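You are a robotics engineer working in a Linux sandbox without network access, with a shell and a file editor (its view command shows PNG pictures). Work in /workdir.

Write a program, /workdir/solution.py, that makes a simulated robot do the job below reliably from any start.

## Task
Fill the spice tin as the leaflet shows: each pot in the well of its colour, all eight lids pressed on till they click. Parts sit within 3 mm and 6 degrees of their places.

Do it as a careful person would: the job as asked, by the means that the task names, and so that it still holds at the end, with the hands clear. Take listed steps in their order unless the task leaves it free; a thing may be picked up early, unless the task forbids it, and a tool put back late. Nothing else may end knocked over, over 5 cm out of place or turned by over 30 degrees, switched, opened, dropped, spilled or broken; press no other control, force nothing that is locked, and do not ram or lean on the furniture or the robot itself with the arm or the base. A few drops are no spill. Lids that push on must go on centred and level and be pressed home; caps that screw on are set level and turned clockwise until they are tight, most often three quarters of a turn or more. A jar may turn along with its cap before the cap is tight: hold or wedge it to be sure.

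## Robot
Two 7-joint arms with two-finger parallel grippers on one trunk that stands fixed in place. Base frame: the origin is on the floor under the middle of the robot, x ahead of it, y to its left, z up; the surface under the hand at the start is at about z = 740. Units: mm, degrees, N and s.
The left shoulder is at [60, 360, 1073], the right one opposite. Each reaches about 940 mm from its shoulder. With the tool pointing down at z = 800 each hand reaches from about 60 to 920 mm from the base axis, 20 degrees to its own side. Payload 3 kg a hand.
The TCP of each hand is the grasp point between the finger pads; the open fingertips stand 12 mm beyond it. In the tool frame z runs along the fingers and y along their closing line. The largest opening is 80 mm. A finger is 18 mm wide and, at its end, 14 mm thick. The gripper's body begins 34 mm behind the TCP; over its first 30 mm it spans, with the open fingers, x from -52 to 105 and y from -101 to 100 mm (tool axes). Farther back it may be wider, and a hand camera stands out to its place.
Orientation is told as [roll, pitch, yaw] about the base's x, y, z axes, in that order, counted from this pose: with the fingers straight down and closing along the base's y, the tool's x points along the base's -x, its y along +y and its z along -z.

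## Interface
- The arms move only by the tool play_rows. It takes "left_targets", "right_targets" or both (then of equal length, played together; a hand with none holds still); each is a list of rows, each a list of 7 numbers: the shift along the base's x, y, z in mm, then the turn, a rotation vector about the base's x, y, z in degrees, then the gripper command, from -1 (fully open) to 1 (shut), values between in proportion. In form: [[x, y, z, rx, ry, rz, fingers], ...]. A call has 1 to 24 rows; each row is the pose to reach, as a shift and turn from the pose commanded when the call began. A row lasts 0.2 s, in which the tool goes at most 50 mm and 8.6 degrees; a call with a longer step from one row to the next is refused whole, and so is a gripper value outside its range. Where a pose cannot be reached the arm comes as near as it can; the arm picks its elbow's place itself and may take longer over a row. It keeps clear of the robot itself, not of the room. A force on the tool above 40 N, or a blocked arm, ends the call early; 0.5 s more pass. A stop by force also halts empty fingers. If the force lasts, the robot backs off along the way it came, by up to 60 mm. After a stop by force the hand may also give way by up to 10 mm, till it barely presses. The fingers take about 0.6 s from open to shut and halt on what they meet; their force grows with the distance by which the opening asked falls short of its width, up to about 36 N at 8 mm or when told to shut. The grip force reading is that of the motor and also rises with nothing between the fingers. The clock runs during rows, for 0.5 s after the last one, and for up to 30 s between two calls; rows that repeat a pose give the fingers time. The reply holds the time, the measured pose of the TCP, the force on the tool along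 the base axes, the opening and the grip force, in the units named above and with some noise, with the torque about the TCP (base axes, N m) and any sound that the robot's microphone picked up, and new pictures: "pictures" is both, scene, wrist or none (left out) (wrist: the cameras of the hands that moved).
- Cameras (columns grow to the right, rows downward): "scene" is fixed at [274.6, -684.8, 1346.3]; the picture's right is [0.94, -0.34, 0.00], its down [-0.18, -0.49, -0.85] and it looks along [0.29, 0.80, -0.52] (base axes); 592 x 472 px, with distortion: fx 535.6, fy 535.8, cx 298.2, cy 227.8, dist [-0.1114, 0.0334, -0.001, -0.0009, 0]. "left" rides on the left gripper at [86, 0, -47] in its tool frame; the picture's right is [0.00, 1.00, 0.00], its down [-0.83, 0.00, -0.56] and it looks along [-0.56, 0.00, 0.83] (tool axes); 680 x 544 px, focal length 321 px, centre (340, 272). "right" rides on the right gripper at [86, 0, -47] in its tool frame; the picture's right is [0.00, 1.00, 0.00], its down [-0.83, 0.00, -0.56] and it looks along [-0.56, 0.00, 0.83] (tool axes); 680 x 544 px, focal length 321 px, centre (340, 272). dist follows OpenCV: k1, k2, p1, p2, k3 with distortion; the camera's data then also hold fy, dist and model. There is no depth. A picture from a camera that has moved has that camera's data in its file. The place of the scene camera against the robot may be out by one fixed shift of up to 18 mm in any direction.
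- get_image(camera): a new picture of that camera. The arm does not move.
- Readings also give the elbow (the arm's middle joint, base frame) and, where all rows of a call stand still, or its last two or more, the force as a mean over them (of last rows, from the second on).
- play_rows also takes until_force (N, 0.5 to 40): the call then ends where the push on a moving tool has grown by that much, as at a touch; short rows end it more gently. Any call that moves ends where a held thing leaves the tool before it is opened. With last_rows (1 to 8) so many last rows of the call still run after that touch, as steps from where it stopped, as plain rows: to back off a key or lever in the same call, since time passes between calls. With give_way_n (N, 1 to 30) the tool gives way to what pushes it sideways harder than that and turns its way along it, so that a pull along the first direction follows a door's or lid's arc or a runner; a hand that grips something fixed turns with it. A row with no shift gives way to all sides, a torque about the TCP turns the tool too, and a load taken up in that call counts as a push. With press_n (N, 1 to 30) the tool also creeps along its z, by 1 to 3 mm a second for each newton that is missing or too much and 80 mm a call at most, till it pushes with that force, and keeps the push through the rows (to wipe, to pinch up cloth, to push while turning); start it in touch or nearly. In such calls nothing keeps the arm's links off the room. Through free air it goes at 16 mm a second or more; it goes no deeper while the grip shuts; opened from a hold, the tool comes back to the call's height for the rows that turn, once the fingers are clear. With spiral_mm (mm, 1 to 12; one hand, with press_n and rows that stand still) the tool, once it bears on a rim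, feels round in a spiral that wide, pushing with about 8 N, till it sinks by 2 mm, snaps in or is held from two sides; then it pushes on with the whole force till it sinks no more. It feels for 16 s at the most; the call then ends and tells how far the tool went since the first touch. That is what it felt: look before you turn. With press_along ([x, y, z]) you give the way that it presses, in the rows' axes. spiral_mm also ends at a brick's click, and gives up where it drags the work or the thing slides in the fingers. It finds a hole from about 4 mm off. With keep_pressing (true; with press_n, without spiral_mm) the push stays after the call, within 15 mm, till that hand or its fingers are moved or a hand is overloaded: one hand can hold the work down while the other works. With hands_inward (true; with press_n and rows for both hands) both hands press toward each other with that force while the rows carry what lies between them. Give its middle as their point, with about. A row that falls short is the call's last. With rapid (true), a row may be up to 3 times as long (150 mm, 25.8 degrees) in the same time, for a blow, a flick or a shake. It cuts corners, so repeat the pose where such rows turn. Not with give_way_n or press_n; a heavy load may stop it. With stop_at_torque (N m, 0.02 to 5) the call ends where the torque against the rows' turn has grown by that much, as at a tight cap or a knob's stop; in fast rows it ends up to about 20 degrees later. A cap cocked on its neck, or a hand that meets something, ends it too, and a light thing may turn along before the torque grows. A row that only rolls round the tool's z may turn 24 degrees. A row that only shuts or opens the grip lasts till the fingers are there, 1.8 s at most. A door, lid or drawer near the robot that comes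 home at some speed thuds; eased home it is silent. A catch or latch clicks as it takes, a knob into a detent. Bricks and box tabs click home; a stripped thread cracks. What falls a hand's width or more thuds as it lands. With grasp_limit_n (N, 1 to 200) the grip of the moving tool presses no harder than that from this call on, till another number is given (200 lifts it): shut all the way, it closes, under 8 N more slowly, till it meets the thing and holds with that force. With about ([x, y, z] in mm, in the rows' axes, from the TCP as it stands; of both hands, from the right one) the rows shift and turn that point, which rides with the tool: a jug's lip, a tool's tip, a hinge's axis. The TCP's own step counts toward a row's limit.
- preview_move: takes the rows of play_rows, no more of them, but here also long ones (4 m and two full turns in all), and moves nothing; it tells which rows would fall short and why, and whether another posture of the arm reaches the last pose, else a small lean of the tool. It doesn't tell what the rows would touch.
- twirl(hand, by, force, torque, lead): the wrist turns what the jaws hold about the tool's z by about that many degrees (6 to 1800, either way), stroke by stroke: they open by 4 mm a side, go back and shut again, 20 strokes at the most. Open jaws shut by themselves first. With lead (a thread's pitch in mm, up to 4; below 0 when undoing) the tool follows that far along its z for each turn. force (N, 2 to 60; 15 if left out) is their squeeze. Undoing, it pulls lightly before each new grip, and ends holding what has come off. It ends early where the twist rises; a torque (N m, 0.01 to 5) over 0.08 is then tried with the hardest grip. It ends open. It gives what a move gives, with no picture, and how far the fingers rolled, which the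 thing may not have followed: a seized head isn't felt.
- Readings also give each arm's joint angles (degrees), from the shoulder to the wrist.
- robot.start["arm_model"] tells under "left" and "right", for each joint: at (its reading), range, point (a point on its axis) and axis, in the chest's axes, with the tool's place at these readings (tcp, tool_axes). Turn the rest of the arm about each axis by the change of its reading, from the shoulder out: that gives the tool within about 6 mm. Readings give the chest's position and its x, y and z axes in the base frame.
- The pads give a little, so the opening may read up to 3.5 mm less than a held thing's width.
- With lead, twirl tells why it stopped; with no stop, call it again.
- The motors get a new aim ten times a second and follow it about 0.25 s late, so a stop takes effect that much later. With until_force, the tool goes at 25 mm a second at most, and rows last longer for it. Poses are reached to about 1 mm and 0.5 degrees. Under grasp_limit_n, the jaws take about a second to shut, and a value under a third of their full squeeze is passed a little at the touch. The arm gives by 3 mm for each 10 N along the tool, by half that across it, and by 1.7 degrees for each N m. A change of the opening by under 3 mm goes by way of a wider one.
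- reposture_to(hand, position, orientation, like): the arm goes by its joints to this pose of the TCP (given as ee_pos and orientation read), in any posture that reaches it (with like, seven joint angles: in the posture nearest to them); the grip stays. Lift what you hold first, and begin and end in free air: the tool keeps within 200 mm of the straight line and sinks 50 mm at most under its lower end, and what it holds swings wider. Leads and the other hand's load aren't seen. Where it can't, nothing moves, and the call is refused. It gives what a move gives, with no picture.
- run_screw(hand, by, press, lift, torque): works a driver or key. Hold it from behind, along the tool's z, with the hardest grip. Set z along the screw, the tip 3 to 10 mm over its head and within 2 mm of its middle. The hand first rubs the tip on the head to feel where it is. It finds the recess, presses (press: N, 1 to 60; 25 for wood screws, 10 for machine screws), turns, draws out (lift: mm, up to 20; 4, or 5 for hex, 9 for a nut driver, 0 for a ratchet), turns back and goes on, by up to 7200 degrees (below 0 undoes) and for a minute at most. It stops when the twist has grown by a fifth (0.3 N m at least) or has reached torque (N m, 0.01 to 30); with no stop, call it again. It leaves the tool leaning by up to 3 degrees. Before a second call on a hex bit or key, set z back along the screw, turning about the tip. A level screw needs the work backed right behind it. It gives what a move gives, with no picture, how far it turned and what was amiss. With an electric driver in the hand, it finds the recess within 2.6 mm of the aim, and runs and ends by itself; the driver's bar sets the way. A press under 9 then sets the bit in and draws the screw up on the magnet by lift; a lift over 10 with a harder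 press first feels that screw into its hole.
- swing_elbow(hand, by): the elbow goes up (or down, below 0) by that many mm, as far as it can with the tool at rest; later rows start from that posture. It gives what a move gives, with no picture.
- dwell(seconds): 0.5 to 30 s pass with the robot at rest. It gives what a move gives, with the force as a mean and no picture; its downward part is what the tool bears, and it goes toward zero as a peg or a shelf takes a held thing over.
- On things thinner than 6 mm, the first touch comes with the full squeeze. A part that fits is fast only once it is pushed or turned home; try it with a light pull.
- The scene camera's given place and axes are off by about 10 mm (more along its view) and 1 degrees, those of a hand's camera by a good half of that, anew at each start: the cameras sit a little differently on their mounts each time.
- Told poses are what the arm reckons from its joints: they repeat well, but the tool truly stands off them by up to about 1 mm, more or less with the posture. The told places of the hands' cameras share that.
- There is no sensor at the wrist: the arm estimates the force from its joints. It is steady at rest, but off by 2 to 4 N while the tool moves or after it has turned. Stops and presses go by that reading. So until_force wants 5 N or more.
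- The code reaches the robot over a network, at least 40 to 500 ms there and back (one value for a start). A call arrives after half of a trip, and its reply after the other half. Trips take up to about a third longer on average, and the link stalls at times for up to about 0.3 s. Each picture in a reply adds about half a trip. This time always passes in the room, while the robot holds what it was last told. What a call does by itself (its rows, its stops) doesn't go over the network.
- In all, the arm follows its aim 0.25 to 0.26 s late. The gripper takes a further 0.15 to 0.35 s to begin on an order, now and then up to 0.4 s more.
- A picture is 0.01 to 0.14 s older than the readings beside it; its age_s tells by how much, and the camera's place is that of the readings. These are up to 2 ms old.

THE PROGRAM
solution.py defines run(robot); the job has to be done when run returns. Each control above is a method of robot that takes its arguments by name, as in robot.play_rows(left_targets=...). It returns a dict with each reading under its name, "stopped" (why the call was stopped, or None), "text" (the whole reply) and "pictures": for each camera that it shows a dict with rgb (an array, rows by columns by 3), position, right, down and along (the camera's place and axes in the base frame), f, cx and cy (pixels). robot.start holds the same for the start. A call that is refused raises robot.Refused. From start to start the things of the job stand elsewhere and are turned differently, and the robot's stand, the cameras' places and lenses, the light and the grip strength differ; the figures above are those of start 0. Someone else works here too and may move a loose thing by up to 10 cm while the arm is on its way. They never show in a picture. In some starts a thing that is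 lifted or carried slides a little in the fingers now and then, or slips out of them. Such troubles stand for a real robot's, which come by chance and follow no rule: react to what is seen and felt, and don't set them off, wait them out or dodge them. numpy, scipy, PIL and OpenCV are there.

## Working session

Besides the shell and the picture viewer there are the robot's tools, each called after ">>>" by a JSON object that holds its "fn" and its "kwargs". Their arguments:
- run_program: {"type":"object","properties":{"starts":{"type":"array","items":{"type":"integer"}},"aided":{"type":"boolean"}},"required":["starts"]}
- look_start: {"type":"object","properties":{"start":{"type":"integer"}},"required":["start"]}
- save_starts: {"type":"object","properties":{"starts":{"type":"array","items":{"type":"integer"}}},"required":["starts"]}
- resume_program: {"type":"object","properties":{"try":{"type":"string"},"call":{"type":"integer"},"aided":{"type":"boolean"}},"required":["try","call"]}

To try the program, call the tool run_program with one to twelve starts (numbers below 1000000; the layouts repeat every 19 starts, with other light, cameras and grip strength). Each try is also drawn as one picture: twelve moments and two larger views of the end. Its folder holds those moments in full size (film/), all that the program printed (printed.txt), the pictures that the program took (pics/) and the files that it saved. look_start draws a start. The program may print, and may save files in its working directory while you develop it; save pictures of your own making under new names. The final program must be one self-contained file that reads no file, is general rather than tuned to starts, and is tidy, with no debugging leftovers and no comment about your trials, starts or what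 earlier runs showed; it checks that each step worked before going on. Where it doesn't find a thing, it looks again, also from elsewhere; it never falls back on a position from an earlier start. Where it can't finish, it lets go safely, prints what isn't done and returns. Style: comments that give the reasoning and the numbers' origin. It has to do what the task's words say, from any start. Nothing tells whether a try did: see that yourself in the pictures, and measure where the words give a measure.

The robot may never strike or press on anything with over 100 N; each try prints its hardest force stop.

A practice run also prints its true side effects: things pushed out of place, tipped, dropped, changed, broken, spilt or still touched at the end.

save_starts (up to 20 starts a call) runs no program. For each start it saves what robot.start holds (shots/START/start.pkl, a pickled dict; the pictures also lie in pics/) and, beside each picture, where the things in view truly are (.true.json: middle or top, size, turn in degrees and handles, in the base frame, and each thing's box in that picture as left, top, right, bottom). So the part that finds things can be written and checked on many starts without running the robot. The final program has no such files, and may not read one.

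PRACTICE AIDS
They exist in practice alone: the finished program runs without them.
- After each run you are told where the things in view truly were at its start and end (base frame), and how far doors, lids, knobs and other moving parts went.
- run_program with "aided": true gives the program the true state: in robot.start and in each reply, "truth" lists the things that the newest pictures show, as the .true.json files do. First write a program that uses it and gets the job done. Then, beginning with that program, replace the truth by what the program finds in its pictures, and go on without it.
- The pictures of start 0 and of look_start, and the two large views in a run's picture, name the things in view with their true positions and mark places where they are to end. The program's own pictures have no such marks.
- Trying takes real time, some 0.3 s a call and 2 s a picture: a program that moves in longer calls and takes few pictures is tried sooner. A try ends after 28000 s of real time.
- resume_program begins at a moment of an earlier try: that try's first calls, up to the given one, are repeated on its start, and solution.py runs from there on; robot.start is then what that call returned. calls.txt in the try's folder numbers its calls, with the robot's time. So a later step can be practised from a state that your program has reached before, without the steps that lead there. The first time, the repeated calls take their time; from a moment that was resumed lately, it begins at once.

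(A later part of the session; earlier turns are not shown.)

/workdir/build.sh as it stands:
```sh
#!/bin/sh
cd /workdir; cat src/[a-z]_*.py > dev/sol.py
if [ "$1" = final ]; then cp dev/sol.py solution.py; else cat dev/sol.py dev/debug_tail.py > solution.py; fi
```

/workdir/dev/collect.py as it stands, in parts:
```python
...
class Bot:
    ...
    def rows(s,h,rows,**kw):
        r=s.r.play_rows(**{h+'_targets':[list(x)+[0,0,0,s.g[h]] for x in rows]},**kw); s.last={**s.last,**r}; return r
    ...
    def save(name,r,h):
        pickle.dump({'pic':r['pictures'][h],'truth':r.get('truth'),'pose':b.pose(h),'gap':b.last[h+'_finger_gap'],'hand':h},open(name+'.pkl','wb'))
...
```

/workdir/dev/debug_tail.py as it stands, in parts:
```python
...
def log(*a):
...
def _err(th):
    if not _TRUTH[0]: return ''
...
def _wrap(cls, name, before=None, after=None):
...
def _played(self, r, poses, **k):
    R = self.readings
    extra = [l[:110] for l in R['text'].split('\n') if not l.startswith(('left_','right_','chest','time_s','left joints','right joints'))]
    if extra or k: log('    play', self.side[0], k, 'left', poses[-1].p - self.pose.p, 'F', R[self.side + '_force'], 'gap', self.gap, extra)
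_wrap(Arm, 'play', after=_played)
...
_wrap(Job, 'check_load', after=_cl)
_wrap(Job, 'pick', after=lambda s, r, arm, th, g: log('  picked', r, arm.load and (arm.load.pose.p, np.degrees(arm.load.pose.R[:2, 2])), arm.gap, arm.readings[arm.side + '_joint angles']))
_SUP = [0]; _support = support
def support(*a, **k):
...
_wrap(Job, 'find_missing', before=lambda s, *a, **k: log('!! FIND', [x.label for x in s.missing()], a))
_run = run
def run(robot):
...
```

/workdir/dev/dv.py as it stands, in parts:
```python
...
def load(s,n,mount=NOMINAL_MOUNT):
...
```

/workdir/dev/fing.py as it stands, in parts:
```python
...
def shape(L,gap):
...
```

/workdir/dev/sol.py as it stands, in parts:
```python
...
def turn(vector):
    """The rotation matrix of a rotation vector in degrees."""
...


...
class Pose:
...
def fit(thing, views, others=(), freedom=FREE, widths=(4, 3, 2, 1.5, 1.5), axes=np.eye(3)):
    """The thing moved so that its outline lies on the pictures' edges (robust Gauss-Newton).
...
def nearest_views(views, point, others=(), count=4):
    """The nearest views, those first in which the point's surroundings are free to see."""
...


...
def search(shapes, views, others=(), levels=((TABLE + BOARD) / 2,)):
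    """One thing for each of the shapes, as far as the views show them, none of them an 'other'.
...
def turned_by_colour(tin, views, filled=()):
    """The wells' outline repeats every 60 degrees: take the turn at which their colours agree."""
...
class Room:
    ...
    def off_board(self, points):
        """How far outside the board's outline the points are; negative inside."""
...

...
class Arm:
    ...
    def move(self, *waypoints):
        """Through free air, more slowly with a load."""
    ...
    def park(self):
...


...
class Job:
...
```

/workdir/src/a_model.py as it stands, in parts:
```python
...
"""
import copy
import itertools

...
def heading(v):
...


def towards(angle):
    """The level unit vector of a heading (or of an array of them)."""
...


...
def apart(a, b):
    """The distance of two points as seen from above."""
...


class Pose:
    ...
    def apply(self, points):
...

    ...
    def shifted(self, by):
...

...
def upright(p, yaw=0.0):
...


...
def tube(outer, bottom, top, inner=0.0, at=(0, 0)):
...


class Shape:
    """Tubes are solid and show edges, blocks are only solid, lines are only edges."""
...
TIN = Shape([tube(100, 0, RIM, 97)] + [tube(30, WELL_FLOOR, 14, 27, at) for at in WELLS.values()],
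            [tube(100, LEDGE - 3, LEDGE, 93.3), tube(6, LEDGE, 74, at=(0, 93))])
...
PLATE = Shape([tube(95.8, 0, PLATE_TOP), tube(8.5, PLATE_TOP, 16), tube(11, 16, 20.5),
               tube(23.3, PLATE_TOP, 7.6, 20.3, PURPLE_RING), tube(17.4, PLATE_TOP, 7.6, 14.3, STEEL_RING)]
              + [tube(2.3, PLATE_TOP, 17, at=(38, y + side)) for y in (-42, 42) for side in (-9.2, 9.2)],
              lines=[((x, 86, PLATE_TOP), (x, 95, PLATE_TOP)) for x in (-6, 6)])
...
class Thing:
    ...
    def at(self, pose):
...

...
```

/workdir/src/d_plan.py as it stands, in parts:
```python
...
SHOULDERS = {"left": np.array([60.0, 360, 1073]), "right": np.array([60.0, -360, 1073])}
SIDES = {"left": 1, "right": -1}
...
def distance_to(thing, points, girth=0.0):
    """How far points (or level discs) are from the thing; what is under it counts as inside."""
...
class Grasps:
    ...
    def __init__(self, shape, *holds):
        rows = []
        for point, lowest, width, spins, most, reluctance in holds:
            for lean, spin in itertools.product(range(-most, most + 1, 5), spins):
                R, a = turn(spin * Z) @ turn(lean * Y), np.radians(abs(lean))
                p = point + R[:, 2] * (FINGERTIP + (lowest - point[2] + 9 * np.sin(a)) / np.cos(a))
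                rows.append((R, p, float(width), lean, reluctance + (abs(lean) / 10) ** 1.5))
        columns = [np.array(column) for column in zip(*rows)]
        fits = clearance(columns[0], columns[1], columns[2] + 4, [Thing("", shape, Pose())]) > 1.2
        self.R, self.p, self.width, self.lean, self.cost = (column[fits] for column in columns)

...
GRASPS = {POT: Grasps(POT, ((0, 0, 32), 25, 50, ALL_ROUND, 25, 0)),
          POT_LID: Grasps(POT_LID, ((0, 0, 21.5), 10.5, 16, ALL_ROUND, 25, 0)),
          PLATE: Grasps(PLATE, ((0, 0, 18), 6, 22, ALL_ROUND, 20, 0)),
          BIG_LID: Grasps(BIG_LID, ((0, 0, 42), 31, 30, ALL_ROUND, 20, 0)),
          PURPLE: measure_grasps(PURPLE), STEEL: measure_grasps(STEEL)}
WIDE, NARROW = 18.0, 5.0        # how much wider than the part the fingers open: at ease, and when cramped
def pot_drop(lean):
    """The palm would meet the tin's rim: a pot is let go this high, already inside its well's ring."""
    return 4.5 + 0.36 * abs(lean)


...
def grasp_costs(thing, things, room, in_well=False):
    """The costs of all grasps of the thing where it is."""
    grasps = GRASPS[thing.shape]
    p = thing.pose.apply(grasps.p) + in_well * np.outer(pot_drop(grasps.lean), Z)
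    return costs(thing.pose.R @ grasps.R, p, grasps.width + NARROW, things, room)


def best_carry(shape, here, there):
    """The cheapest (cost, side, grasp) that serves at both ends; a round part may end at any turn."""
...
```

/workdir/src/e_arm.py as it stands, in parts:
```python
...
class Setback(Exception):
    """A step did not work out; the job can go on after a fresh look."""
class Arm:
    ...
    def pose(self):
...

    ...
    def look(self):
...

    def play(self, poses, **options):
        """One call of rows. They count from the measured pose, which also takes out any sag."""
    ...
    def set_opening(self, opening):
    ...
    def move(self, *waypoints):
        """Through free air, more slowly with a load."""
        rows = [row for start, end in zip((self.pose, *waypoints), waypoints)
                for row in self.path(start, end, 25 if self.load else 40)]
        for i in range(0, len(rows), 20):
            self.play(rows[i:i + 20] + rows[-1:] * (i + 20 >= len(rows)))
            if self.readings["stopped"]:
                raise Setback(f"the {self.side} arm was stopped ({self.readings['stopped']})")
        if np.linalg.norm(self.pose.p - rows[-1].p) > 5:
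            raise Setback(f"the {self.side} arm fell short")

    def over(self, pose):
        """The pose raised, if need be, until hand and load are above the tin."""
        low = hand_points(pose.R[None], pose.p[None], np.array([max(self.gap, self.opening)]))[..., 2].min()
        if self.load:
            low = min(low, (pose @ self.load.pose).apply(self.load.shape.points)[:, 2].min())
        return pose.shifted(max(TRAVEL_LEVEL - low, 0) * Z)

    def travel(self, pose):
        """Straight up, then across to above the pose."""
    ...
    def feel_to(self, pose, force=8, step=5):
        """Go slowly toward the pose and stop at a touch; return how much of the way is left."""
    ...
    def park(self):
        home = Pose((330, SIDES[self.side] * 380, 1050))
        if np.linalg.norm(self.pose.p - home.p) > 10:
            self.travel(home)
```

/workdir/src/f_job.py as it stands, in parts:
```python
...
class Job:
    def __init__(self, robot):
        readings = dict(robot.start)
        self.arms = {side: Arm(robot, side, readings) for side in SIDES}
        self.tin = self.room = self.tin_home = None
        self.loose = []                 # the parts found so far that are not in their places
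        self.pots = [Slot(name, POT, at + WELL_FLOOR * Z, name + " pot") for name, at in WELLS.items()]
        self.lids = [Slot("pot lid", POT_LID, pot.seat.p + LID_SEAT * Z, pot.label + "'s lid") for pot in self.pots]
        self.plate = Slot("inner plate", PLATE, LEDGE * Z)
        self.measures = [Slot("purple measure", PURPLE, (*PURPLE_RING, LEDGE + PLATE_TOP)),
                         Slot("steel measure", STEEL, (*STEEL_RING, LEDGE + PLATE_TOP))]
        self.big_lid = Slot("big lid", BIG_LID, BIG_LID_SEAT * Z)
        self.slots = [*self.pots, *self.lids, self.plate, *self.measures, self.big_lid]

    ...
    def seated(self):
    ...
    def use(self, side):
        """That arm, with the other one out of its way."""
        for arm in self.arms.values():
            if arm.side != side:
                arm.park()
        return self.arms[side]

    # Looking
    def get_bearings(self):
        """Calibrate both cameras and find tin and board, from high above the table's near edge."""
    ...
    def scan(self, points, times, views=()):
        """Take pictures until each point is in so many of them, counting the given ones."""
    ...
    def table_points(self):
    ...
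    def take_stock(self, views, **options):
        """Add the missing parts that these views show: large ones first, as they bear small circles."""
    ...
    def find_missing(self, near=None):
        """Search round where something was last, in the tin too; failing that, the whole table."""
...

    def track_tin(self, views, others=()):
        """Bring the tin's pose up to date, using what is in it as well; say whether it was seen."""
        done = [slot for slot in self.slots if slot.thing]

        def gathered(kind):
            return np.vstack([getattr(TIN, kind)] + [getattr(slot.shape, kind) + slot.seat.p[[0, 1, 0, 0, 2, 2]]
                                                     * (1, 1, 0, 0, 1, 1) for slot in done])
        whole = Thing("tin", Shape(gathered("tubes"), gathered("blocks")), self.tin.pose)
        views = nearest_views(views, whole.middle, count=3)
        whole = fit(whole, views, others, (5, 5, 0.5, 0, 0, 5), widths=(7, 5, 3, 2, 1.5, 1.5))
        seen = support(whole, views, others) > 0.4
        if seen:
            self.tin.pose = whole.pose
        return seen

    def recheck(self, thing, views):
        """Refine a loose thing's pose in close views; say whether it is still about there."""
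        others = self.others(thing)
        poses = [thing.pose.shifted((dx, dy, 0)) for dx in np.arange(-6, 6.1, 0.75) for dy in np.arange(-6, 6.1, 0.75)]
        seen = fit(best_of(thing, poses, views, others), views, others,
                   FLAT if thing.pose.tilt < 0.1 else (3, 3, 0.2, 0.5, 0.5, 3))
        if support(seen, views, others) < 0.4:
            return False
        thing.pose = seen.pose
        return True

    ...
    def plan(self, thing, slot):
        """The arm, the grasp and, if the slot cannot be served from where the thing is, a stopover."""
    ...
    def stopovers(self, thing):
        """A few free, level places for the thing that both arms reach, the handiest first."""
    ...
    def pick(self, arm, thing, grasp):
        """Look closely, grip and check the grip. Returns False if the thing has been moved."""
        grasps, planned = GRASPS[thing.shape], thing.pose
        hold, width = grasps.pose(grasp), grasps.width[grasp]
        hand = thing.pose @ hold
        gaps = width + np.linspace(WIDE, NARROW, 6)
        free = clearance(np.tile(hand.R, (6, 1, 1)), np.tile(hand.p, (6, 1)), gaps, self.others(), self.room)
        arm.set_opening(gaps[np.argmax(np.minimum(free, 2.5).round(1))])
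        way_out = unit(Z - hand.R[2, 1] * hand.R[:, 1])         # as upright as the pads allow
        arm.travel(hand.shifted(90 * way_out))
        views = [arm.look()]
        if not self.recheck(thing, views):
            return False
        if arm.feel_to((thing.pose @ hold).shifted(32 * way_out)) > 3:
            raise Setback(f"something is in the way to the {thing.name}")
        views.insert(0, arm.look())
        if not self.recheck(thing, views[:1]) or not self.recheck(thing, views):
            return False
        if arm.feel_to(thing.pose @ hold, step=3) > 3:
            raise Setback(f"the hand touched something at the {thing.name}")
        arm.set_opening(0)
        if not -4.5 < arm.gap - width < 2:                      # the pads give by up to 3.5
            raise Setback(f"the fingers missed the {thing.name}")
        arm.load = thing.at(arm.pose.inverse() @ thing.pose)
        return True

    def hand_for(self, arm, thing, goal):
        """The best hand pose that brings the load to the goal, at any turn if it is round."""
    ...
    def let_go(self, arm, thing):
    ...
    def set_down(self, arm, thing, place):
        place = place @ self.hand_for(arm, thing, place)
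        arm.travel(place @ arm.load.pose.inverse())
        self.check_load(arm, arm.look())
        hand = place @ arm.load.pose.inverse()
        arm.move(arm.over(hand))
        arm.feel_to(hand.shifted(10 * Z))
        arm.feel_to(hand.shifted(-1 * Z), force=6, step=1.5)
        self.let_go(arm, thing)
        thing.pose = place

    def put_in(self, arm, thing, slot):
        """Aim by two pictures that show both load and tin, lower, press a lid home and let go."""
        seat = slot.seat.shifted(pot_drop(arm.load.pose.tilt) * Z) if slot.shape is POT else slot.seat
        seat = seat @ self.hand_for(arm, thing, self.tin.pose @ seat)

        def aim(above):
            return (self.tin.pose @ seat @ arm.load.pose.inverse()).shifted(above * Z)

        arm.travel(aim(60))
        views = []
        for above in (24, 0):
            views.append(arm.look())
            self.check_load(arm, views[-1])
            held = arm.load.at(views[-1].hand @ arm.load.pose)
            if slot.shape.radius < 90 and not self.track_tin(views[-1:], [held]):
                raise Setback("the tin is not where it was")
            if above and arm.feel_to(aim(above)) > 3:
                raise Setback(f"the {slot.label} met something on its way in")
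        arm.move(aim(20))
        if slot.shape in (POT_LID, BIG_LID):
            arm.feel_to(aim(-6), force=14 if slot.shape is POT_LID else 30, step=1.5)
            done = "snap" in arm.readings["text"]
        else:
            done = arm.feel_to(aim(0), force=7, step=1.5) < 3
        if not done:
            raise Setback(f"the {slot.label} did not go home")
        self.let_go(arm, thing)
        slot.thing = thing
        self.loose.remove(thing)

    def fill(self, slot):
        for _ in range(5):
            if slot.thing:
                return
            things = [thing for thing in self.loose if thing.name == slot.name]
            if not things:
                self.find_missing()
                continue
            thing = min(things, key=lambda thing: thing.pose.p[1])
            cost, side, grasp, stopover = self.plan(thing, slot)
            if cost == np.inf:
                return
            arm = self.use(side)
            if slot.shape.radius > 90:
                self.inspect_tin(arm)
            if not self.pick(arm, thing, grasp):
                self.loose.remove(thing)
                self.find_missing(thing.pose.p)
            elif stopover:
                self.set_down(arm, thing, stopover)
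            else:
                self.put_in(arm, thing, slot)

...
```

>>> {"fn": "run_program", "kwargs": {"starts": [12], "aided": true}}

```text
start 12: the program ran to its end; ended at 266 s after 148 calls; force stops 0; side effects: none; picture: runs/009_start12/film.png
truly, at the start (base frame, mm): round spice tin middle [688.0, 14.0, 790.0], turned 5.0 degrees; salt pot middle [571.0, 503.0, 759.0], turned -125.0 degrees; chilli pot middle [432.0, -163.0, 759.0], turned -27.0 degrees; turmeric pot middle [418.0, 29.0, 759.0], turned 88.0 degrees; mustard pot middle [443.0, 347.0, 759.0], turned -28.0 degrees; curry leaf pot middle [569.0, -202.0, 771.0], turned -10.0 degrees; dal pot middle [563.0, 398.0, 771.0], turned 19.0 degrees; cumin pot middle [508.0, -285.0, 771.0], turned 65.0 degrees; small steel measure middle [740.0, 240.0, 757.0], turned 18.0 degrees; purple measure middle [431.0, -268.0, 747.0], turned 95.0 degrees; notched inner plate middle [743.0, 408.0, 762.0], turned 160.0 degrees; pot lid middle [434.0, 462.0, 752.0], turned -22.0 degrees; pot lid middle [638.0, 194.0, 764.0], turned 5.0 degrees; pot lid middle [556.0, 268.0, 764.0], turned 160.0 degrees; pot lid middle [517.0, -85.0, 764.0], turned 166.0 degrees; pot lid middle [424.0, -64.0, 752.0], turned 149.0 degrees
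truly, at the end (base frame, mm): round spice tin middle [688.0, 14.0, 790.0], turned 5.0 degrees; salt pot middle [687.0, 14.0, 775.0], turned 163.0 degrees; chilli pot middle [751.0, 19.0, 775.0], turned -46.0 degrees; turmeric pot middle [716.0, 73.0, 775.0], turned 109.0 degrees; mustard pot middle [652.0, 66.0, 775.0], turned -81.0 degrees; curry leaf pot middle [569.0, -202.0, 771.0], turned -10.0 degrees; dal pot middle [661.0, -44.0, 775.0], turned -105.0 degrees; cumin pot middle [724.0, -39.0, 775.0], turned 58.0 degrees; purple measure middle [431.0, -268.0, 747.0], turned 95.0 degrees; notched inner plate middle [743.0, 408.0, 762.0], turned 160.0 degrees; pot lid middle [434.0, 462.0, 752.0], turned -22.0 degrees; pot lid middle [638.0, 194.0, 764.0], turned 5.0 degrees; pot lid middle [556.0, 268.0, 764.0], turned 160.0 degrees; pot lid middle [517.0, -85.0, 764.0], turned 166.0 degrees; pot lid middle [424.0, -64.0, 752.0], turned 149.0 degrees; pot lid middle [518.0, -424.0, 758.0], turned -53.0 degrees
^^^^^^^^^^^^^^^^^^^^^^^^^^^^^^^^^^
  File "solution.py", line 799, in move
    raise Setback(f"the {self.side} arm was stopped ({self.readings['stopped']})")
<run_path>.Setback: the left arm was stopped (stopped in row 12 (left hand): the arm was blocked; the commanded pose is now the measured one)
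```

```bash
cd /workdir; grep -v "play" runs/009_start12/log.txt | cut -c1-200 | head -64; grep play runs/009_start12/log.txt | tail -6; tail -3 runs/009_start12/calls.txt | cut -c1-400
```

```text
[60]   tin [20, 21, 22] True 0.83 [687.9  13.  752.4] y4.4 t0.0 err [-0.1 -1.   0.4] tilt 0.0/0 dyaw -0.6
[60] STOCK 1 22 {} missing [] [('pot lid', '[ 517.8 -421.6  746.7] y0.9 t13.8')]
[60] PLAN salt pot [571.7 501.9 740. ] y-0.0 t0.0 cost 3.8 left lean -5 w 50.0 
[79]   recheck [23] True 0.68 [571.3 502.3 740. ] y-0.0 t0.0 err [ 0.3 -0.7  0. ] tilt 0.0/0
[82]   recheck [24] True 0.67 [571.4 502.5 740. ] y-0.0 t0.0 err [ 0.4 -0.5  0. ] tilt 0.0/0
[82]   recheck [24, 23] True 0.74 [571.4 502.4 740. ] y-0.0 t0.0 err [ 0.4 -0.6  0. ] tilt 0.0/0
[87]   picked True (array([ -2.5,  -1. , -37.4]), array([5.1, 0.1])) 48.5 [-29.2, 29.0, 10.8, 131.5, -26.3, 17.0, 49.4]
[94]   load 25 0.55 [ -2.3  -0.2 -37.5] axis [ 6.3 -0.1] gap 48.5 err [ 0.4 -0.1  0.1] tilt 1.1/0
[94]   tin [25] True 0.80 [688.2  13.4 752.4] y4.5 t0.0 err [ 0.2 -0.6  0.4] tilt 0.0/0 dyaw -0.5
[97]   load 26 0.50 [ -2.2  -0.1 -37.5] axis [6.2 0. ] gap 48.5 err [ 0.6 -0.2 -0.2] tilt 0.3/1
[97]   tin [26] True 0.73 [687.9  13.6 752.4] y4.5 t0.0 err [-0.1 -0.4  0.4] tilt 0.0/0 dyaw -0.5
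[104] PLAN chilli pot [ 431.9 -163.7  740. ] y-0.0 t0.0 cost 3.8 right lean -5 w 50.0 
[112]   recheck [27] True 0.65 [ 432.1 -163.1  740. ] y-0.0 t0.0 err [ 0.1 -0.1  0. ] tilt 0.0/0
[115]   recheck [28] True 0.68 [ 431.5 -163.4  740. ] y-0.0 t0.0 err [-0.5 -0.4  0. ] tilt 0.0/0
[115]   recheck [28, 27] True 0.72 [ 431.8 -163.2  740. ] y-0.0 t0.0 err [-0.2 -0.2  0. ] tilt 0.0/0
[120]   picked True (array([ -3.7,  -0.3, -37.6]), array([4.8, 0.4])) 48.6 [28.9, 18.9, 0.0, 153.0, 5.5, 3.3, -4.8]
[124]   load 29 0.58 [ -4.   -0.3 -37.2] axis [5.7 0.5] gap 48.6 err [-0.4 -0.1  0.6] tilt 0.9/0
[124]   tin [29] True 0.76 [687.7  13.8 751.8] y4.5 t0.0 err [-0.3 -0.2 -0.2] tilt 0.0/0 dyaw -0.5
[127]   load 30 0.54 [ -3.5  -0.3 -38.1] axis [6.3 0.6] gap 48.6 err [ 0.1  0.1 -0.3] tilt 0.6/1
[127]   tin [30] True 0.66 [687.7  13.8 751.8] y4.5 t0.0 err [-0.3 -0.2 -0.2] tilt 0.0/0 dyaw -0.5
[134] PLAN cumin pot [ 507.7 -285.6  752. ] y0.0 t0.0 cost 3.8 left lean -5 w 50.0 
[145]   recheck [31] True 0.60 [ 507.4 -285.4  752. ] y0.0 t0.0 err [-0.6 -0.4  0. ] tilt 0.0/0
[148]   recheck [32] True 0.59 [ 508.2 -285.7  752. ] y0.0 t0.0 err [ 0.2 -0.7  0. ] tilt 0.0/0
[148]   recheck [32, 31] True 0.68 [ 508.  -285.8  752. ] y0.0 t0.0 err [ 0.  -0.8  0. ] tilt 0.0/0
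[153]   picked True (array([ -2.7,   1.3, -37.4]), array([ 5.1, -0.3])) 48.7 [33.0, 70.5, 38.6, 60.6, -43.2, 56.4, 15.7]
[157]   load 33 0.46 [ -3.    0.6 -36.8] axis [ 5.7 -0.3] gap 48.7 err [ 0.7 -0.2  0.5] tilt 0.5/0
[157]   tin [33] True 0.72 [688.1  13.7 752.1] y4.5 t0.0 err [ 0.1 -0.3  0.1] tilt 0.0/0 dyaw -0.5
[160]   load 34 0.49 [ -2.8   0.4 -37.4] axis [ 6.2 -0.3] gap 48.7 err [-0.  -0.7  0.2] tilt 0.7/0
[160]   tin [34] True 0.65 [688.   13.6 752.3] y4.4 t0.0 err [-0.  -0.4  0.3] tilt 0.0/0 dyaw -0.6
[167] PLAN turmeric pot [418.3  28.1 740. ] y0.0 t0.0 cost 3.8 right lean -5 w 50.0 
[177]   recheck [35] True 0.72 [417.7  28.6 740. ] y0.0 t0.0 err [-0.3 -0.4  0. ] tilt 0.0/0
[180]   recheck [36] True 0.71 [418.   28.3 740. ] y0.0 t0.0 err [-0.  -0.7  0. ] tilt 0.0/0
[180]   recheck [36, 35] True 0.79 [417.9  28.5 740. ] y-0.0 t0.0 err [-0.1 -0.5  0. ] tilt 0.0/0
[185]   picked True (array([ -3.1,  -0.6, -37.7]), array([5., 0.])) 48.4 [50.7, 28.0, -2.6, 133.3, 5.2, 13.8, -4.8]
[189]   load 37 0.62 [ -3.1  -0.1 -37.5] axis [ 6.1 -0. ] gap 48.4 err [-0.1 -0.2  0.5] tilt 1.2/0
[189]   tin [37] True 0.77 [687.9  13.7 751.9] y4.4 t0.0 err [-0.1 -0.3 -0.1] tilt 0.0/0 dyaw -0.6
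[192]   load 38 0.57 [ -3.3  -0.1 -37. ] axis [5.7 0. ] gap 48.4 err [-0.1 -0.4  0.7] tilt 0.7/1
[192]   tin [38] True 0.65 [687.6  13.7 751.6] y4.4 t0.0 err [-0.4 -0.3 -0.4] tilt 0.0/0 dyaw -0.6
[199] PLAN dal pot [563.6 397.1 752. ] y-0.0 t0.0 cost 4.1 left lean -5 w 50.0 
[209]   recheck [39] True 0.68 [562.2 397.5 752. ] y-0.0 t0.0 err [-0.8 -0.5  0. ] tilt 0.0/0
[212]   recheck [40] True 0.70 [562.8 397.7 752. ] y-0.0 t0.0 err [-0.2 -0.3  0. ] tilt 0.0/0
[212]   recheck [40, 39] True 0.76 [562.7 397.6 752. ] y-0.0 t0.0 err [-0.3 -0.4  0. ] tilt 0.0/0
[217]   picked True (array([ -3.1,  -0.5, -37.7]), array([ 5.1, -0.1])) 48.5 [-47.0, 31.0, 35.9, 134.8, -50.6, 21.5, 35.8]
[223]   load 41 0.57 [ -1.8   0.1 -38.2] axis [ 5.5 -0.2] gap 48.5 err [-0.9 -1.1 -0.6] tilt 0.7/1
[223]   tin [41] True 0.73 [688.1  13.4 752. ] y4.5 t0.0 err [ 0.1 -0.6  0. ] tilt 0.0/0 dyaw -0.5
[226]   load 42 0.57 [ -2.    0.2 -38. ] axis [ 5.7 -0.1] gap 48.5 err [-0.7 -0.8 -0.4] tilt 0.2/0
[226]   tin [42] True 0.66 [688.1  13.8 752. ] y4.5 t0.0 err [ 0.1 -0.2  0. ] tilt 0.0/0 dyaw -0.5
[232] PLAN mustard pot [443.1 346.5 740. ] y-0.0 t0.0 cost 4.8 left lean 5 w 50.0 
[239]   recheck [43] True 0.55 [443.  346.7 740. ] y-0.0 t0.0 err [-0.  -0.3  0. ] tilt 0.0/0
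[242]   recheck [44] True 0.57 [442.7 346.8 740. ] y-0.0 t0.0 err [-0.3 -0.2  0. ] tilt 0.0/0
[242]   recheck [44, 43] True 0.61 [442.8 346.8 740. ] y-0.0 t0.0 err [-0.2 -0.2  0. ] tilt 0.0/0
[247]   picked True (array([  2.3,   0. , -37.7]), array([-4.9, -0.1])) 48.4 [-52.0, 24.5, 43.8, 150.6, -49.0, 23.9, 32.8]
[252]   load 45 0.57 [  3.    0.1 -38.3] axis [-4.6 -0.2] gap 48.4 err [ 0.2 -1.4 -0.3] tilt 0.2/0
[252]   tin [45] True 0.69 [687.9  13.1 752.5] y4.5 t0.0 err [-0.1 -0.9  0.5] tilt 0.0/0 dyaw -0.5
[254]   load 46 0.37 [  3.6  -0.1 -38.3] axis [-4.6 -0.1] gap 48.4 err [ 0.4 -1.5 -0.7] tilt 0.3/0
[254]   tin [46] True 0.64 [687.8  13.4 752.2] y4.4 t0.0 err [-0.2 -0.6  0.2] tilt 0.0/0 dyaw -0.6
[262] PLAN curry leaf pot [ 568.7 -202.5  752. ] y-0.0 t0.0 cost 4.8 right lean 5 w 50.0 
[266] Traceback (most recent call last):
  File "solution.py", line 1233, in run
    try: _run(robot)
         ~~~~^^^^^^^
  File "solution.py", line 1171, in run
    Job(robot).run()
    ~~~~~~~~~~~~~~^^
[230]     play l {'until_force': 7} left [-0.1  0.4 -0.2] F [0.5, 0.3, -0.2] gap 48.5 []
[242]     play l {'until_force': 8} left [ 0.1 -0.2 -0.6] F [0.1, 0.8, 1.3] gap 67.5 []
[245]     play l {'until_force': 8} left [-0.4  0.1 -0.1] F [0.4, -1.0, 0.0] gap 67.5 []
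[254]     play l {'until_force': 8} left [-0.5 -0.3 -0.5] F [-0.1, -0.7, -1.2] gap 48.4 []
[259]     play l {'until_force': 7} left [ 0.2 -0.7  0.6] F [0.2, 1.2, -1.1] gap 48.4 []
[266]     play l {} left [-86.3  86.6  47.6] F [-0.1, 1.1, 0.5] gap 53.4 ['the left forearm leant on something, up to 55 N', 'hardest press of base, trunk or arm so far: 35 N', 'stops so far: 1', 'stopped in row 12 (left hand): the arm was blocked; the commanded pose is now the measured one']
146 260.4 s play_rows
147 261.6 s play_rows
148 266.4 s play_rows
```

```bash
cd /workdir; ls runs/009_start12/film; python - <<'E'
import pickle
st=pickle.load(open('shots/0/start.pkl','rb')); print(st['arm_model']['left'])
from PIL import Image
im=Image.open('runs/009_start12/film.png'); print(im.size); im.thumbnail((1300,1300)); im.save('/tmp/a.png')
E
```

```text
00_0s.png
01_20s.png
02_34s.png
03_51s.png
04_82s.png
05_104s.png
06_118s.png
07_139s.png
08_166s.png
09_205s.png
10_230s.png
11_266s.png
{'at': [-4.11, -36.53, 4.43, 157.18, 3.12, 59.3, -2.16], 'range': [[-164.0, 164.0], [-99.0, 99.0], [-164.0, 164.0], [6.0, 174.0], [-164.0, 164.0], [-33.0, 179.0], [-209.0, 119.0]], 'point': [[60.0, 360.0, 0.0], [60.0, 360.0, 0.0], [-127.6, 346.5, 253.9], [-61.2, 344.9, 302.9], [310.9, 354.2, 177.7], [310.9, 354.2, 177.7], [398.9, 357.4, 70.7]], 'axis': [[0.0, 0.0, -1.0], [-0.0717, 0.9974, 0.0], [0.5937, 0.0427, -0.8035], [-0.0096, 0.9989, 0.046], [-0.8593, -0.0317, 0.5105], [-0.0374, 0.9993, -0.0008], [-0.0001, 0.0008, 1.0]], 'slides': [False, False, False, False, False, False, False], 'tcp': [398.9, 357.4, -29.3], 'tool_axes': [[-1.0, 0.0004, -0.0001], [0.0004, 1.0, -0.0008], [0.0001, -0.0008, -1.0]]}
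(1280, 1000)
```

View /tmp/a.png

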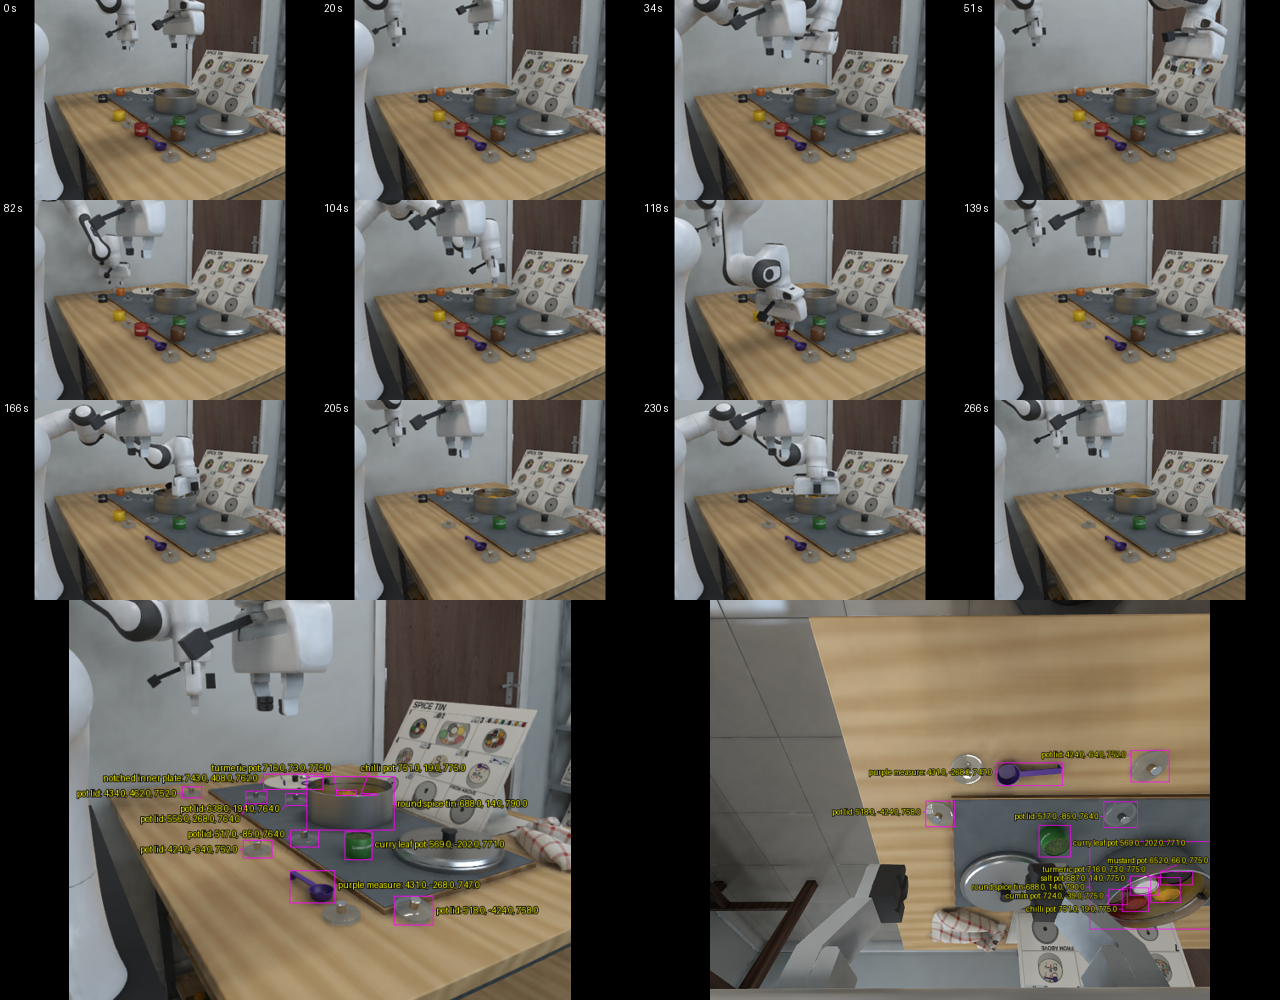

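```bash
cd /workdir; cat dev/sol.py > solution.py; cat >> solution.py <<'E'
def run(robot):
    j=Job(robot); a=j.arms['left']; R=a.readings; f=open('log.txt','w')
    def rep(t): print(t,R['time_s'],np.round(R['left_ee_pos']),np.round(R['left_elbow']),np.round(R['left_joint angles']),[l[:100] for l in R['text'].split('\n') if not l.startswith(('left','right','chest','time_s'))],file=f,flush=True)
    j.arms['right'].park()
    seq=[((500,300,1120),0,10),((560,240,1080),0,22),((480,450,990),0,20),((571,502,870),60,0),((688,14,870),-60,5),((508,-285,870),-40,0),((720,-40,870),-120,0),((430,100,850),0,0),((430,100,800),0,0),((330,380,1050),0,0)]
    for sw in (0,1):
      for p,y,pi in seq:
        a.move(Pose(p,turn(y*Z)@turn(pi*Y))); rep('m')
        if sw and abs(R['left_joint angles'][2])>10:
            try: R.update(robot.swing_elbow(hand='left',by=150)); rep('  sw')
            except robot.Refused as e: print('ref',e,file=f)
      if not sw:
        R.update(robot.reposture_to(hand='left',position=[330,380,1050],orientation=[0,0,0],like=[0,-45,0,160,0,60,0])); rep('repost')
E
```

```text
(no output)
```

>>> {"fn": "run_program", "kwargs": {"starts": [10], "aided": true}}

```text
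start 10: the program ran to its end; ended at 74 s after 27 calls; force stops 0; side effects: none; picture: runs/010_start10/film.png
truly, at the start (base frame, mm): round spice tin middle [785.0, 230.0, 790.0], turned -90.0 degrees; salt pot middle [645.0, 516.0, 771.0], turned -135.0 degrees; chilli pot middle [548.0, -36.0, 759.0], turned -166.0 degrees; turmeric pot middle [527.0, 416.0, 759.0], turned -76.0 degrees; mustard pot middle [524.0, 257.0, 759.0], turned 56.0 degrees; curry leaf pot middle [740.0, -247.0, 759.0], turned 71.0 degrees; dal pot middle [574.0, 709.0, 759.0], turned 177.0 degrees; cumin pot middle [668.0, -98.0, 771.0], turned -159.0 degrees; small steel measure middle [915.0, 276.0, 757.0], turned 87.0 degrees; purple measure middle [829.0, 78.0, 759.0], turned 0.0 degrees; notched inner plate middle [805.0, 625.0, 762.0], turned -5.0 degrees; pot lid middle [540.0, 525.0, 752.0], turned -25.0 degrees; pot lid middle [614.0, 368.0, 764.0], turned -143.0 degrees; pot lid middle [628.0, 213.0, 764.0], turned 158.0 degrees; pot lid middle [541.0, 40.0, 752.0], turned 89.0 degrees; pot lid middle [536.0, 151.0, 752.0], turned 95.0 degrees
truly, at the end (base frame, mm): round spice tin middle [785.0, 230.0, 790.0], turned -90.0 degrees; salt pot middle [645.0, 516.0, 771.0], turned -135.0 degrees; chilli pot middle [548.0, -36.0, 759.0], turned -166.0 degrees; turmeric pot middle [527.0, 416.0, 759.0], turned -76.0 degrees; mustard pot middle [524.0, 257.0, 759.0], turned 56.0 degrees; curry leaf pot middle [740.0, -247.0, 759.0], turned 71.0 degrees; dal pot middle [574.0, 709.0, 759.0], turned 177.0 degrees; cumin pot middle [668.0, -98.0, 771.0], turned -159.0 degrees; small steel measure middle [915.0, 276.0, 757.0], turned 87.0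 degrees; purple measure middle [829.0, 78.0, 759.0], turned 0.0 degrees; notched inner plate middle [805.0, 625.0, 762.0], turned -5.0 degrees; pot lid middle [540.0, 525.0, 752.0], turned -25.0 degrees; pot lid middle [614.0, 368.0, 764.0], turned -143.0 degrees; pot lid middle [628.0, 213.0, 764.0], turned 158.0 degrees; pot lid middle [541.0, 40.0, 752.0], turned 89.0 degrees; pot lid middle [536.0, 151.0, 752.0], turned 95.0 degrees
```

```bash
cd /workdir; cat runs/010_start10/log.txt | tr -s ' '
```

```text
m 5.7 [ 500. 301. 1120.] [ 64. 352. 1399.] [ 2. -14. 5. 125. 2. 79. 6.] []
m 7.4 [ 560. 240. 1079.] [ 180. 340. 1376.] [ 4. 7. 8. 106. 4. 89. 12.] []
m 10.0 [480. 450. 991.] [ 126. 373. 1393.] [ -7. -3. -3. 132. -4. 71. -9.] []
m 13.1 [571. 502. 870.] [ 222. 394. 1355.] [ -8. 16. -7. 132. 4. 32. 42.] []
m 17.9 [688. 14. 870.] [ 327. 258. 1231.] [ 16. 47. 19. 80. -19. 60. -21.] []
m 21.1 [ 508. -285. 870.] [ 261. 116. 1157.] [ 46. 61. 17. 54. -16. 67. 21.] []
m 24.6 [721. -40. 870.] [ 350. 246. 1171.] [ 14. 60. 29. 61. -27. 66. -78.] []
m 29.4 [429. 100. 850.] [ 175. 298. 1372.] [ 18. 9. 16. 147. -7. 24. 40.] []
m 31.0 [430. 100. 801.] [ 217. 284. 1349.] [ 20. 18. 13. 145. -12. 18. 44.] []
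m 34.1 [ 330. 379. 1049.] [-145. 361. 1327.] [ -1. -54. -3. 166. -3. 67. -2.] []
repost 35.4 [ 330. 380. 1050.] [-144. 350. 1328.] [ -3. -53. -1. 166. -1. 67. -4.] []
m 37.7 [ 500. 300. 1119.] [ 65. 351. 1399.] [ 1. -14. 6. 125. 2. 79. 6.] []
m 39.7 [ 560. 240. 1080.] [ 180. 340. 1376.] [ 3. 7. 9. 106. 4. 89. 12.] []
m 42.2 [480. 451. 990.] [ 126. 373. 1393.] [ -8. -3. -3. 132. -4. 71. -9.] []
m 45.4 [571. 502. 871.] [ 221. 394. 1355.] [ -9. 16. -7. 132. 3. 33. 43.] []
m 50.2 [687. 13. 870.] [ 330. 261. 1229.] [ 14. 48. 21. 79. -20. 62. -20.] []
 sw 51.7 [687. 14. 870.] [ 317. 238. 1234.] [ 23. 46. 9. 79. -10. 60. -25.] []
m 54.8 [ 508. -285. 869.] [ 251. 110. 1162.] [50. 60. 9. 55. -9. 65. 19.] []
m 58.4 [720. -39. 870.] [ 341. 233. 1180.] [ 19. 57. 20. 62. -19. 64. -81.] []
 sw 60.0 [720. -40. 871.] [ 324. 205. 1186.] [ 30. 55. 2. 63. -2. 62. -88.] []
m 64.8 [430. 100. 850.] [ 157. 271. 1372.] [ 53. 9. -17. 147. 7. 24. 30.] []
 sw 66.1 [430. 100. 850.] [ 157. 271. 1372.] [ 53. 9. -17. 147. 7. 25. 30.] []
m 67.6 [430. 100. 800.] [ 182. 233. 1348.] [ 53. 18. -15. 145. 16. 18. 23.] []
 sw 68.8 [430. 100. 800.] [ 182. 234. 1348.] [ 53. 18. -15. 145. 16. 18. 23.] []
m 72.0 [ 330. 380. 1050.] [-135. 492. 1299.] [ 25. -59. -27. 165. -24. 73. 18.] []
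 sw 73.7 [ 330. 380. 1050.] [-144. 408. 1323.] [ 9. -54. -12. 166. -11. 68. 6.] []
```

```bash
cd /workdir; python - <<'E'
s=open('/workdir/src/e_arm.py').read()
s=s.replace('''        for i in range(0, len(rows), 20):
            self.play(rows[i:i + 20] + rows[-1:] * (i + 20 >= len(rows)))
            if self.readings["stopped"]:
                raise Setback(f"the {self.side} arm was stopped ({self.readings['stopped']})")
''','''        for i in range(0, len(rows), 12):
            self.play(rows[i:i + 12] + rows[-1:] * (i + 12 >= len(rows)))
            if self.readings["stopped"]:
                raise Setback(f"the {self.side} arm was stopped ({self.readings['stopped']})")
            if len(rows) > 4:
                self.keep_elbow_up()
''')
s=s.replace('''    def over(self, pose):''','''    def keep_elbow_up(self):
        """Left to itself the elbow drifts sideways, where it could meet the wall."""
        shoulder = SHOULDERS[self.side]
        sideways = towards(heading(self.pose.apply(207 * Z) - shoulder) + 90)
        if abs((self.readings[self.side + "_elbow"] - shoulder) @ sideways) > 55:
            with contextlib.suppress(self.robot.Refused):
                self.readings.update(self.robot.swing_elbow(hand=self.side, by=150))

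    def over(self, pose):''')
s=s.replace("Pose((330, SIDES[self.side] * 380, 1050))","Pose((360, SIDES[self.side] * 370, 1080))")
open('/workdir/src/e_arm.py','w').write(s)
s=open('/workdir/src/a_model.py').read()
s=s.replace("import copy\n","import contextlib\nimport copy\n")
open('/workdir/src/a_model.py','w').write(s)
s=open('/workdir/src/d_plan.py').read()
s=s.replace("(abs(lean) / 10) ** 1.5","abs(lean) / 9 + (lean / 20) ** 2").replace("return 4.5 + 0.36 * abs(lean)","return 5.5 + 0.32 * abs(lean)")
open('/workdir/src/d_plan.py','w').write(s)

s=open('/workdir/src/f_job.py').read()
a=s.index("    def track_tin("); b=s.index("    def recheck(")
s=s[:a]+'''    def filled_tin(self):
        """The tin with all that sits in it, as one thing."""
        def gathered(kind):
            return np.vstack([getattr(TIN, kind)] + [getattr(slot.shape, kind) + tube(0, *slot.seat.p[[2, 2]], 0, slot.seat.p)
                                                     for slot in self.slots if slot.thing])
        return Thing("tin", Shape(gathered("tubes"), gathered("blocks")), self.tin.pose)

    def track_tin(self, views, others=()):
        """Bring the tin's pose up to date; say whether it was seen about where it was."""
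        views = nearest_views(views, self.tin.middle, count=3)
        seen = fit(self.filled_tin(), views, others, (5, 5, 0.5, 0, 0, 5), widths=(7, 5, 3, 2, 1.5, 1.5))
        if support(seen, views, others) < 0.3:
            return False
        self.tin.pose = seen.pose
        return True

    def inspect_tin(self, arm):
        """Two close views of the tin; if it has been moved, it is sought again."""
        views = []
        out = heading(self.tin.pose.p - SHOULDERS[arm.side])
        back = max(30, apart(self.tin.pose.p, SHOULDERS[arm.side]) - 770)
        arm.set_opening(80)
        for yaw in (-35, 35):
            arm.travel(upright(self.tin.pose.p - back * towards(out) + 190 * Z, out + yaw))
            views.append(arm.look())
        if not self.track_tin(views):
            points = self.table_points()
            views = self.scan(points[apart(points.T, self.tin.pose.p) < 200], 2, views)
            found = search([self.filled_tin().shape], views)
            if not found:
                raise Setback("the tin is not to be seen")
            if not self.plate.thing:
                filled = [slot.name for slot in self.pots if slot.thing]
                found[0] = turned_by_colour(found[0], nearest_views(views, found[0].middle), filled)
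            self.tin.pose = found[0].pose
        self.tin_in_doubt = False
        return views

'''+s[b:]
s=s.replace("        self.loose = []  ","        self.tin_in_doubt = False\n        self.loose = []  ")
s=s.replace('''                raise Setback("the tin is not where it was")''','''                self.tin_in_doubt = True
                raise Setback("the tin is not where it was")''')
s=s.replace('''        self.let_go(arm, thing)
        slot.thing = thing
''','''        self.let_go(arm, thing)
        arm.set_opening(80)
        self.sits_in(slot, [arm.look()])
        slot.thing = thing
''')
s=s[:s.index("    def fill(")]+'''    def sits_in(self, slot, views):
        """Whether the views show a part in the slot."""
        self.track_tin(views, [Thing("", slot.shape, self.tin.pose @ slot.seat)])
        due = Thing("", slot.shape, self.tin.pose @ slot.seat)
        others = [self.tin, *self.seated()]
        seen = fit(due, views, others, (2, 2, 1, 2, 2, 2), (6, 4, 3, 2))
        self.last = seen, due, support(seen, views, others), support(due, views, others)
        return True

    def room_for(self, thing, slot):
        """The nearest place to which the tin could be slid so that the hand gets at the thing."""
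        start, best = self.tin.pose, (np.inf, None)
        for distance, angle in itertools.product((45, 70, 95), (180, 150, 210, 120, 240)):
            if best[0] < distance / 10 + 5:
                break
            place = start.shifted(distance * towards(angle))
            way = np.linspace(start.p, place.p, 6)[1:]
            if self.room.off_board(place.p) > -101 or any(distance_to(other, way, 100).min() < 4 for other in self.loose):
                continue
            self.tin.pose = place
            cost = self.plan(thing, slot)[0] + distance / 10
            if cost < best[0]:
                best = cost, place.p
        self.tin.pose = start
        return best[1]

    def slide_tin(self, to):
        """By the knob of the inner plate, which sits inside the wall and keyed to it."""
        plate = Thing("inner plate", PLATE, self.tin.pose @ self.plate.seat)
        by = (to - self.tin.pose.p) * (1, 1, 0)
        riding = [self.tin, *self.seated()]
        here = grasp_costs(plate, self.others(), self.room)
        there = grasp_costs(plate.at(plate.pose.shifted(by)),
                            self.loose + [other.at(other.pose.shifted(by)) for other in riding], self.room)
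        cost, side, grasp = best_carry(PLATE, here, there)
        if cost == np.inf:
            raise Setback("the tin cannot be slid there")
        arm = self.use(side)
        arm.set_opening(32)
        hand = plate.pose @ GRASPS[PLATE].pose(grasp)
        arm.travel(hand.shifted(70 * Z))
        self.tin_in_doubt = True
        if not self.track_tin([arm.look()]):
            raise Setback("the tin is not where it was")
        if arm.feel_to(self.tin.pose @ self.plate.seat @ GRASPS[PLATE].pose(grasp)) > 3:
            raise Setback("the hand touched something at the plate's knob")
        arm.set_opening(0)
        start = arm.pose
        arm.feel_to(start.shifted(by), force=20)
        self.tin.pose = self.tin.pose.shifted((arm.pose.p - start.p) * (1, 1, 0))
        arm.set_opening(30)
        arm.move(arm.pose.shifted(70 * Z))
        self.inspect_tin(arm)

    def choose(self, slot):
        """The part for the slot. The lids farthest from the left arm go to the wells nearest the right."""
        things = sorted((thing for thing in self.loose if thing.name == slot.name),
                        key=lambda thing: -apart(thing.pose.p, SHOULDERS["left"]))
        slots = sorted((other for other in self.slots if other.name == slot.name and not other.thing),
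                       key=lambda other: apart(self.tin.pose.apply(other.seat.p), SHOULDERS["right"]))
        return things[min(slots.index(slot), len(things) - 1)] if things else None

    def advance(self, thing, slot):
        """One step that brings the thing nearer to its slot."""
        cost, side, grasp, stopover = self.plan(thing, slot)
        if cost > 18 and slot in self.measures:
            place = self.room_for(thing, slot)
            if place is not None:
                return self.slide_tin(place)
        if cost == np.inf:
            raise Setback(f"the hand cannot get at the {slot.label}")
        arm = self.use(side)
        if slot.shape.radius > 90 and not stopover:         # once held, it hides the tin
            self.inspect_tin(arm)
        self.pick(arm, thing, grasp)
        if stopover:
            self.set_down(arm, thing, stopover)
        else:
            self.put_in(arm, thing, slot)

    def free_hands(self, thing):
        """After a setback: put down what is still held, and lift the hands clear."""
        for arm in self.arms.values():
            for place in self.stopovers(thing) if arm.load else ():
                with contextlib.suppress(Setback):
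                    if arm.load:
                        self.set_down(arm, thing, place)
            if not arm.load and arm.opening < arm.gap + 1:
                arm.set_opening(arm.gap + NARROW)
            arm.move(arm.over(arm.pose))

    def fill(self, slot):
        last_seen = None
        for _ in range(7):
            thing = None
            try:
                if self.tin_in_doubt:
                    self.inspect_tin(self.use("left"))
                if last_seen is not None or not self.choose(slot):
                    self.find_missing(last_seen)
                thing, last_seen = self.choose(slot), None
                if not thing:
                    return False
                self.advance(thing, slot)
            except Setback as setback:
                print(f"{slot.label}: {setback}"[:90])
                self.free_hands(thing)
                if thing in self.loose:
                    self.loose.remove(thing)
                    last_seen = self.active.pose.p
            if slot.thing:
                return True
        return False

    def run(self):
        views = self.get_bearings()
        views = self.scan(self.table_points(), 3, views)
        self.track_tin(views)
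        self.take_stock(views)
        self.find_missing()

        def far_first(slots):
            return sorted(slots, key=lambda slot: -self.tin.pose.apply(slot.seat.p)[0])
        inside = [self.pots[0], *far_first(self.pots[1:]), *far_first(self.lids), self.plate, *self.measures]
        if all(map(self.fill, inside)):
            if apart(self.tin.pose.p, self.tin_home) > 20:
                self.slide_tin(self.tin_home)
            self.fill(self.big_lid)
        for arm in self.arms.values():
            arm.park()


def run(robot):
    Job(robot).run()
'''
s=s.replace('''                arm.park()
        return self.arms[side]''','''                arm.park()
        self.active = self.arms[side]
        return self.active''')
s=s.replace('''        if not self.recheck(thing, views):
            return False
''','''        if not self.recheck(thing, views):
            raise Setback(f"the {thing.name} is not where it was")
''').replace('''not self.recheck(thing, views):
            return False
''','''not self.recheck(thing, views):
            raise Setback(f"the {thing.name} is not where it was")
''').replace('''thing.pose)
        return True

    def hand_for''','''thing.pose)

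    def hand_for''').replace(" Returns False if the thing has been moved.","").replace("grasps, planned = GRASPS[thing.shape], thing.pose","grasps = GRASPS[thing.shape]")
open('/workdir/src/f_job.py','w').write(s)
s=open('/workdir/dev/debug_tail.py').read()
s=s.replace("_run = run","""_wrap(Job, 'sits_in', after=lambda s, r, slot, views: log('  sits', slot.label, views[0].n, r, s.last[0].middle - s.last[1].middle, f'tilt {s.last[0].pose.tilt:.1f} sup {s.last[2]:.2f} {s.last[3]:.2f}', _err(s.last[0])))
_wrap(Job, 'slide_tin', before=lambda s, to: log('SLIDE', to - s.tin.pose.p))
_run = run""")
s=s.replace("    if extra or k: log(","    if R['left_elbow'][1] > 470 and R['left_ee_pos'][1] < 500: log('!! elbow', R['left_elbow'])\n    extra = [e for e in extra if not e.startswith(('stops so', 'hardest'))]\n    if extra: log(")
s=s.replace("arm.readings[arm.side + '_joint angles']","np.int32(arm.readings[arm.side + '_joint angles'])")
open('/workdir/dev/debug_tail.py','w').write(s)
E
./build.sh; python -c "import solution"
```

```text
(no output)
```

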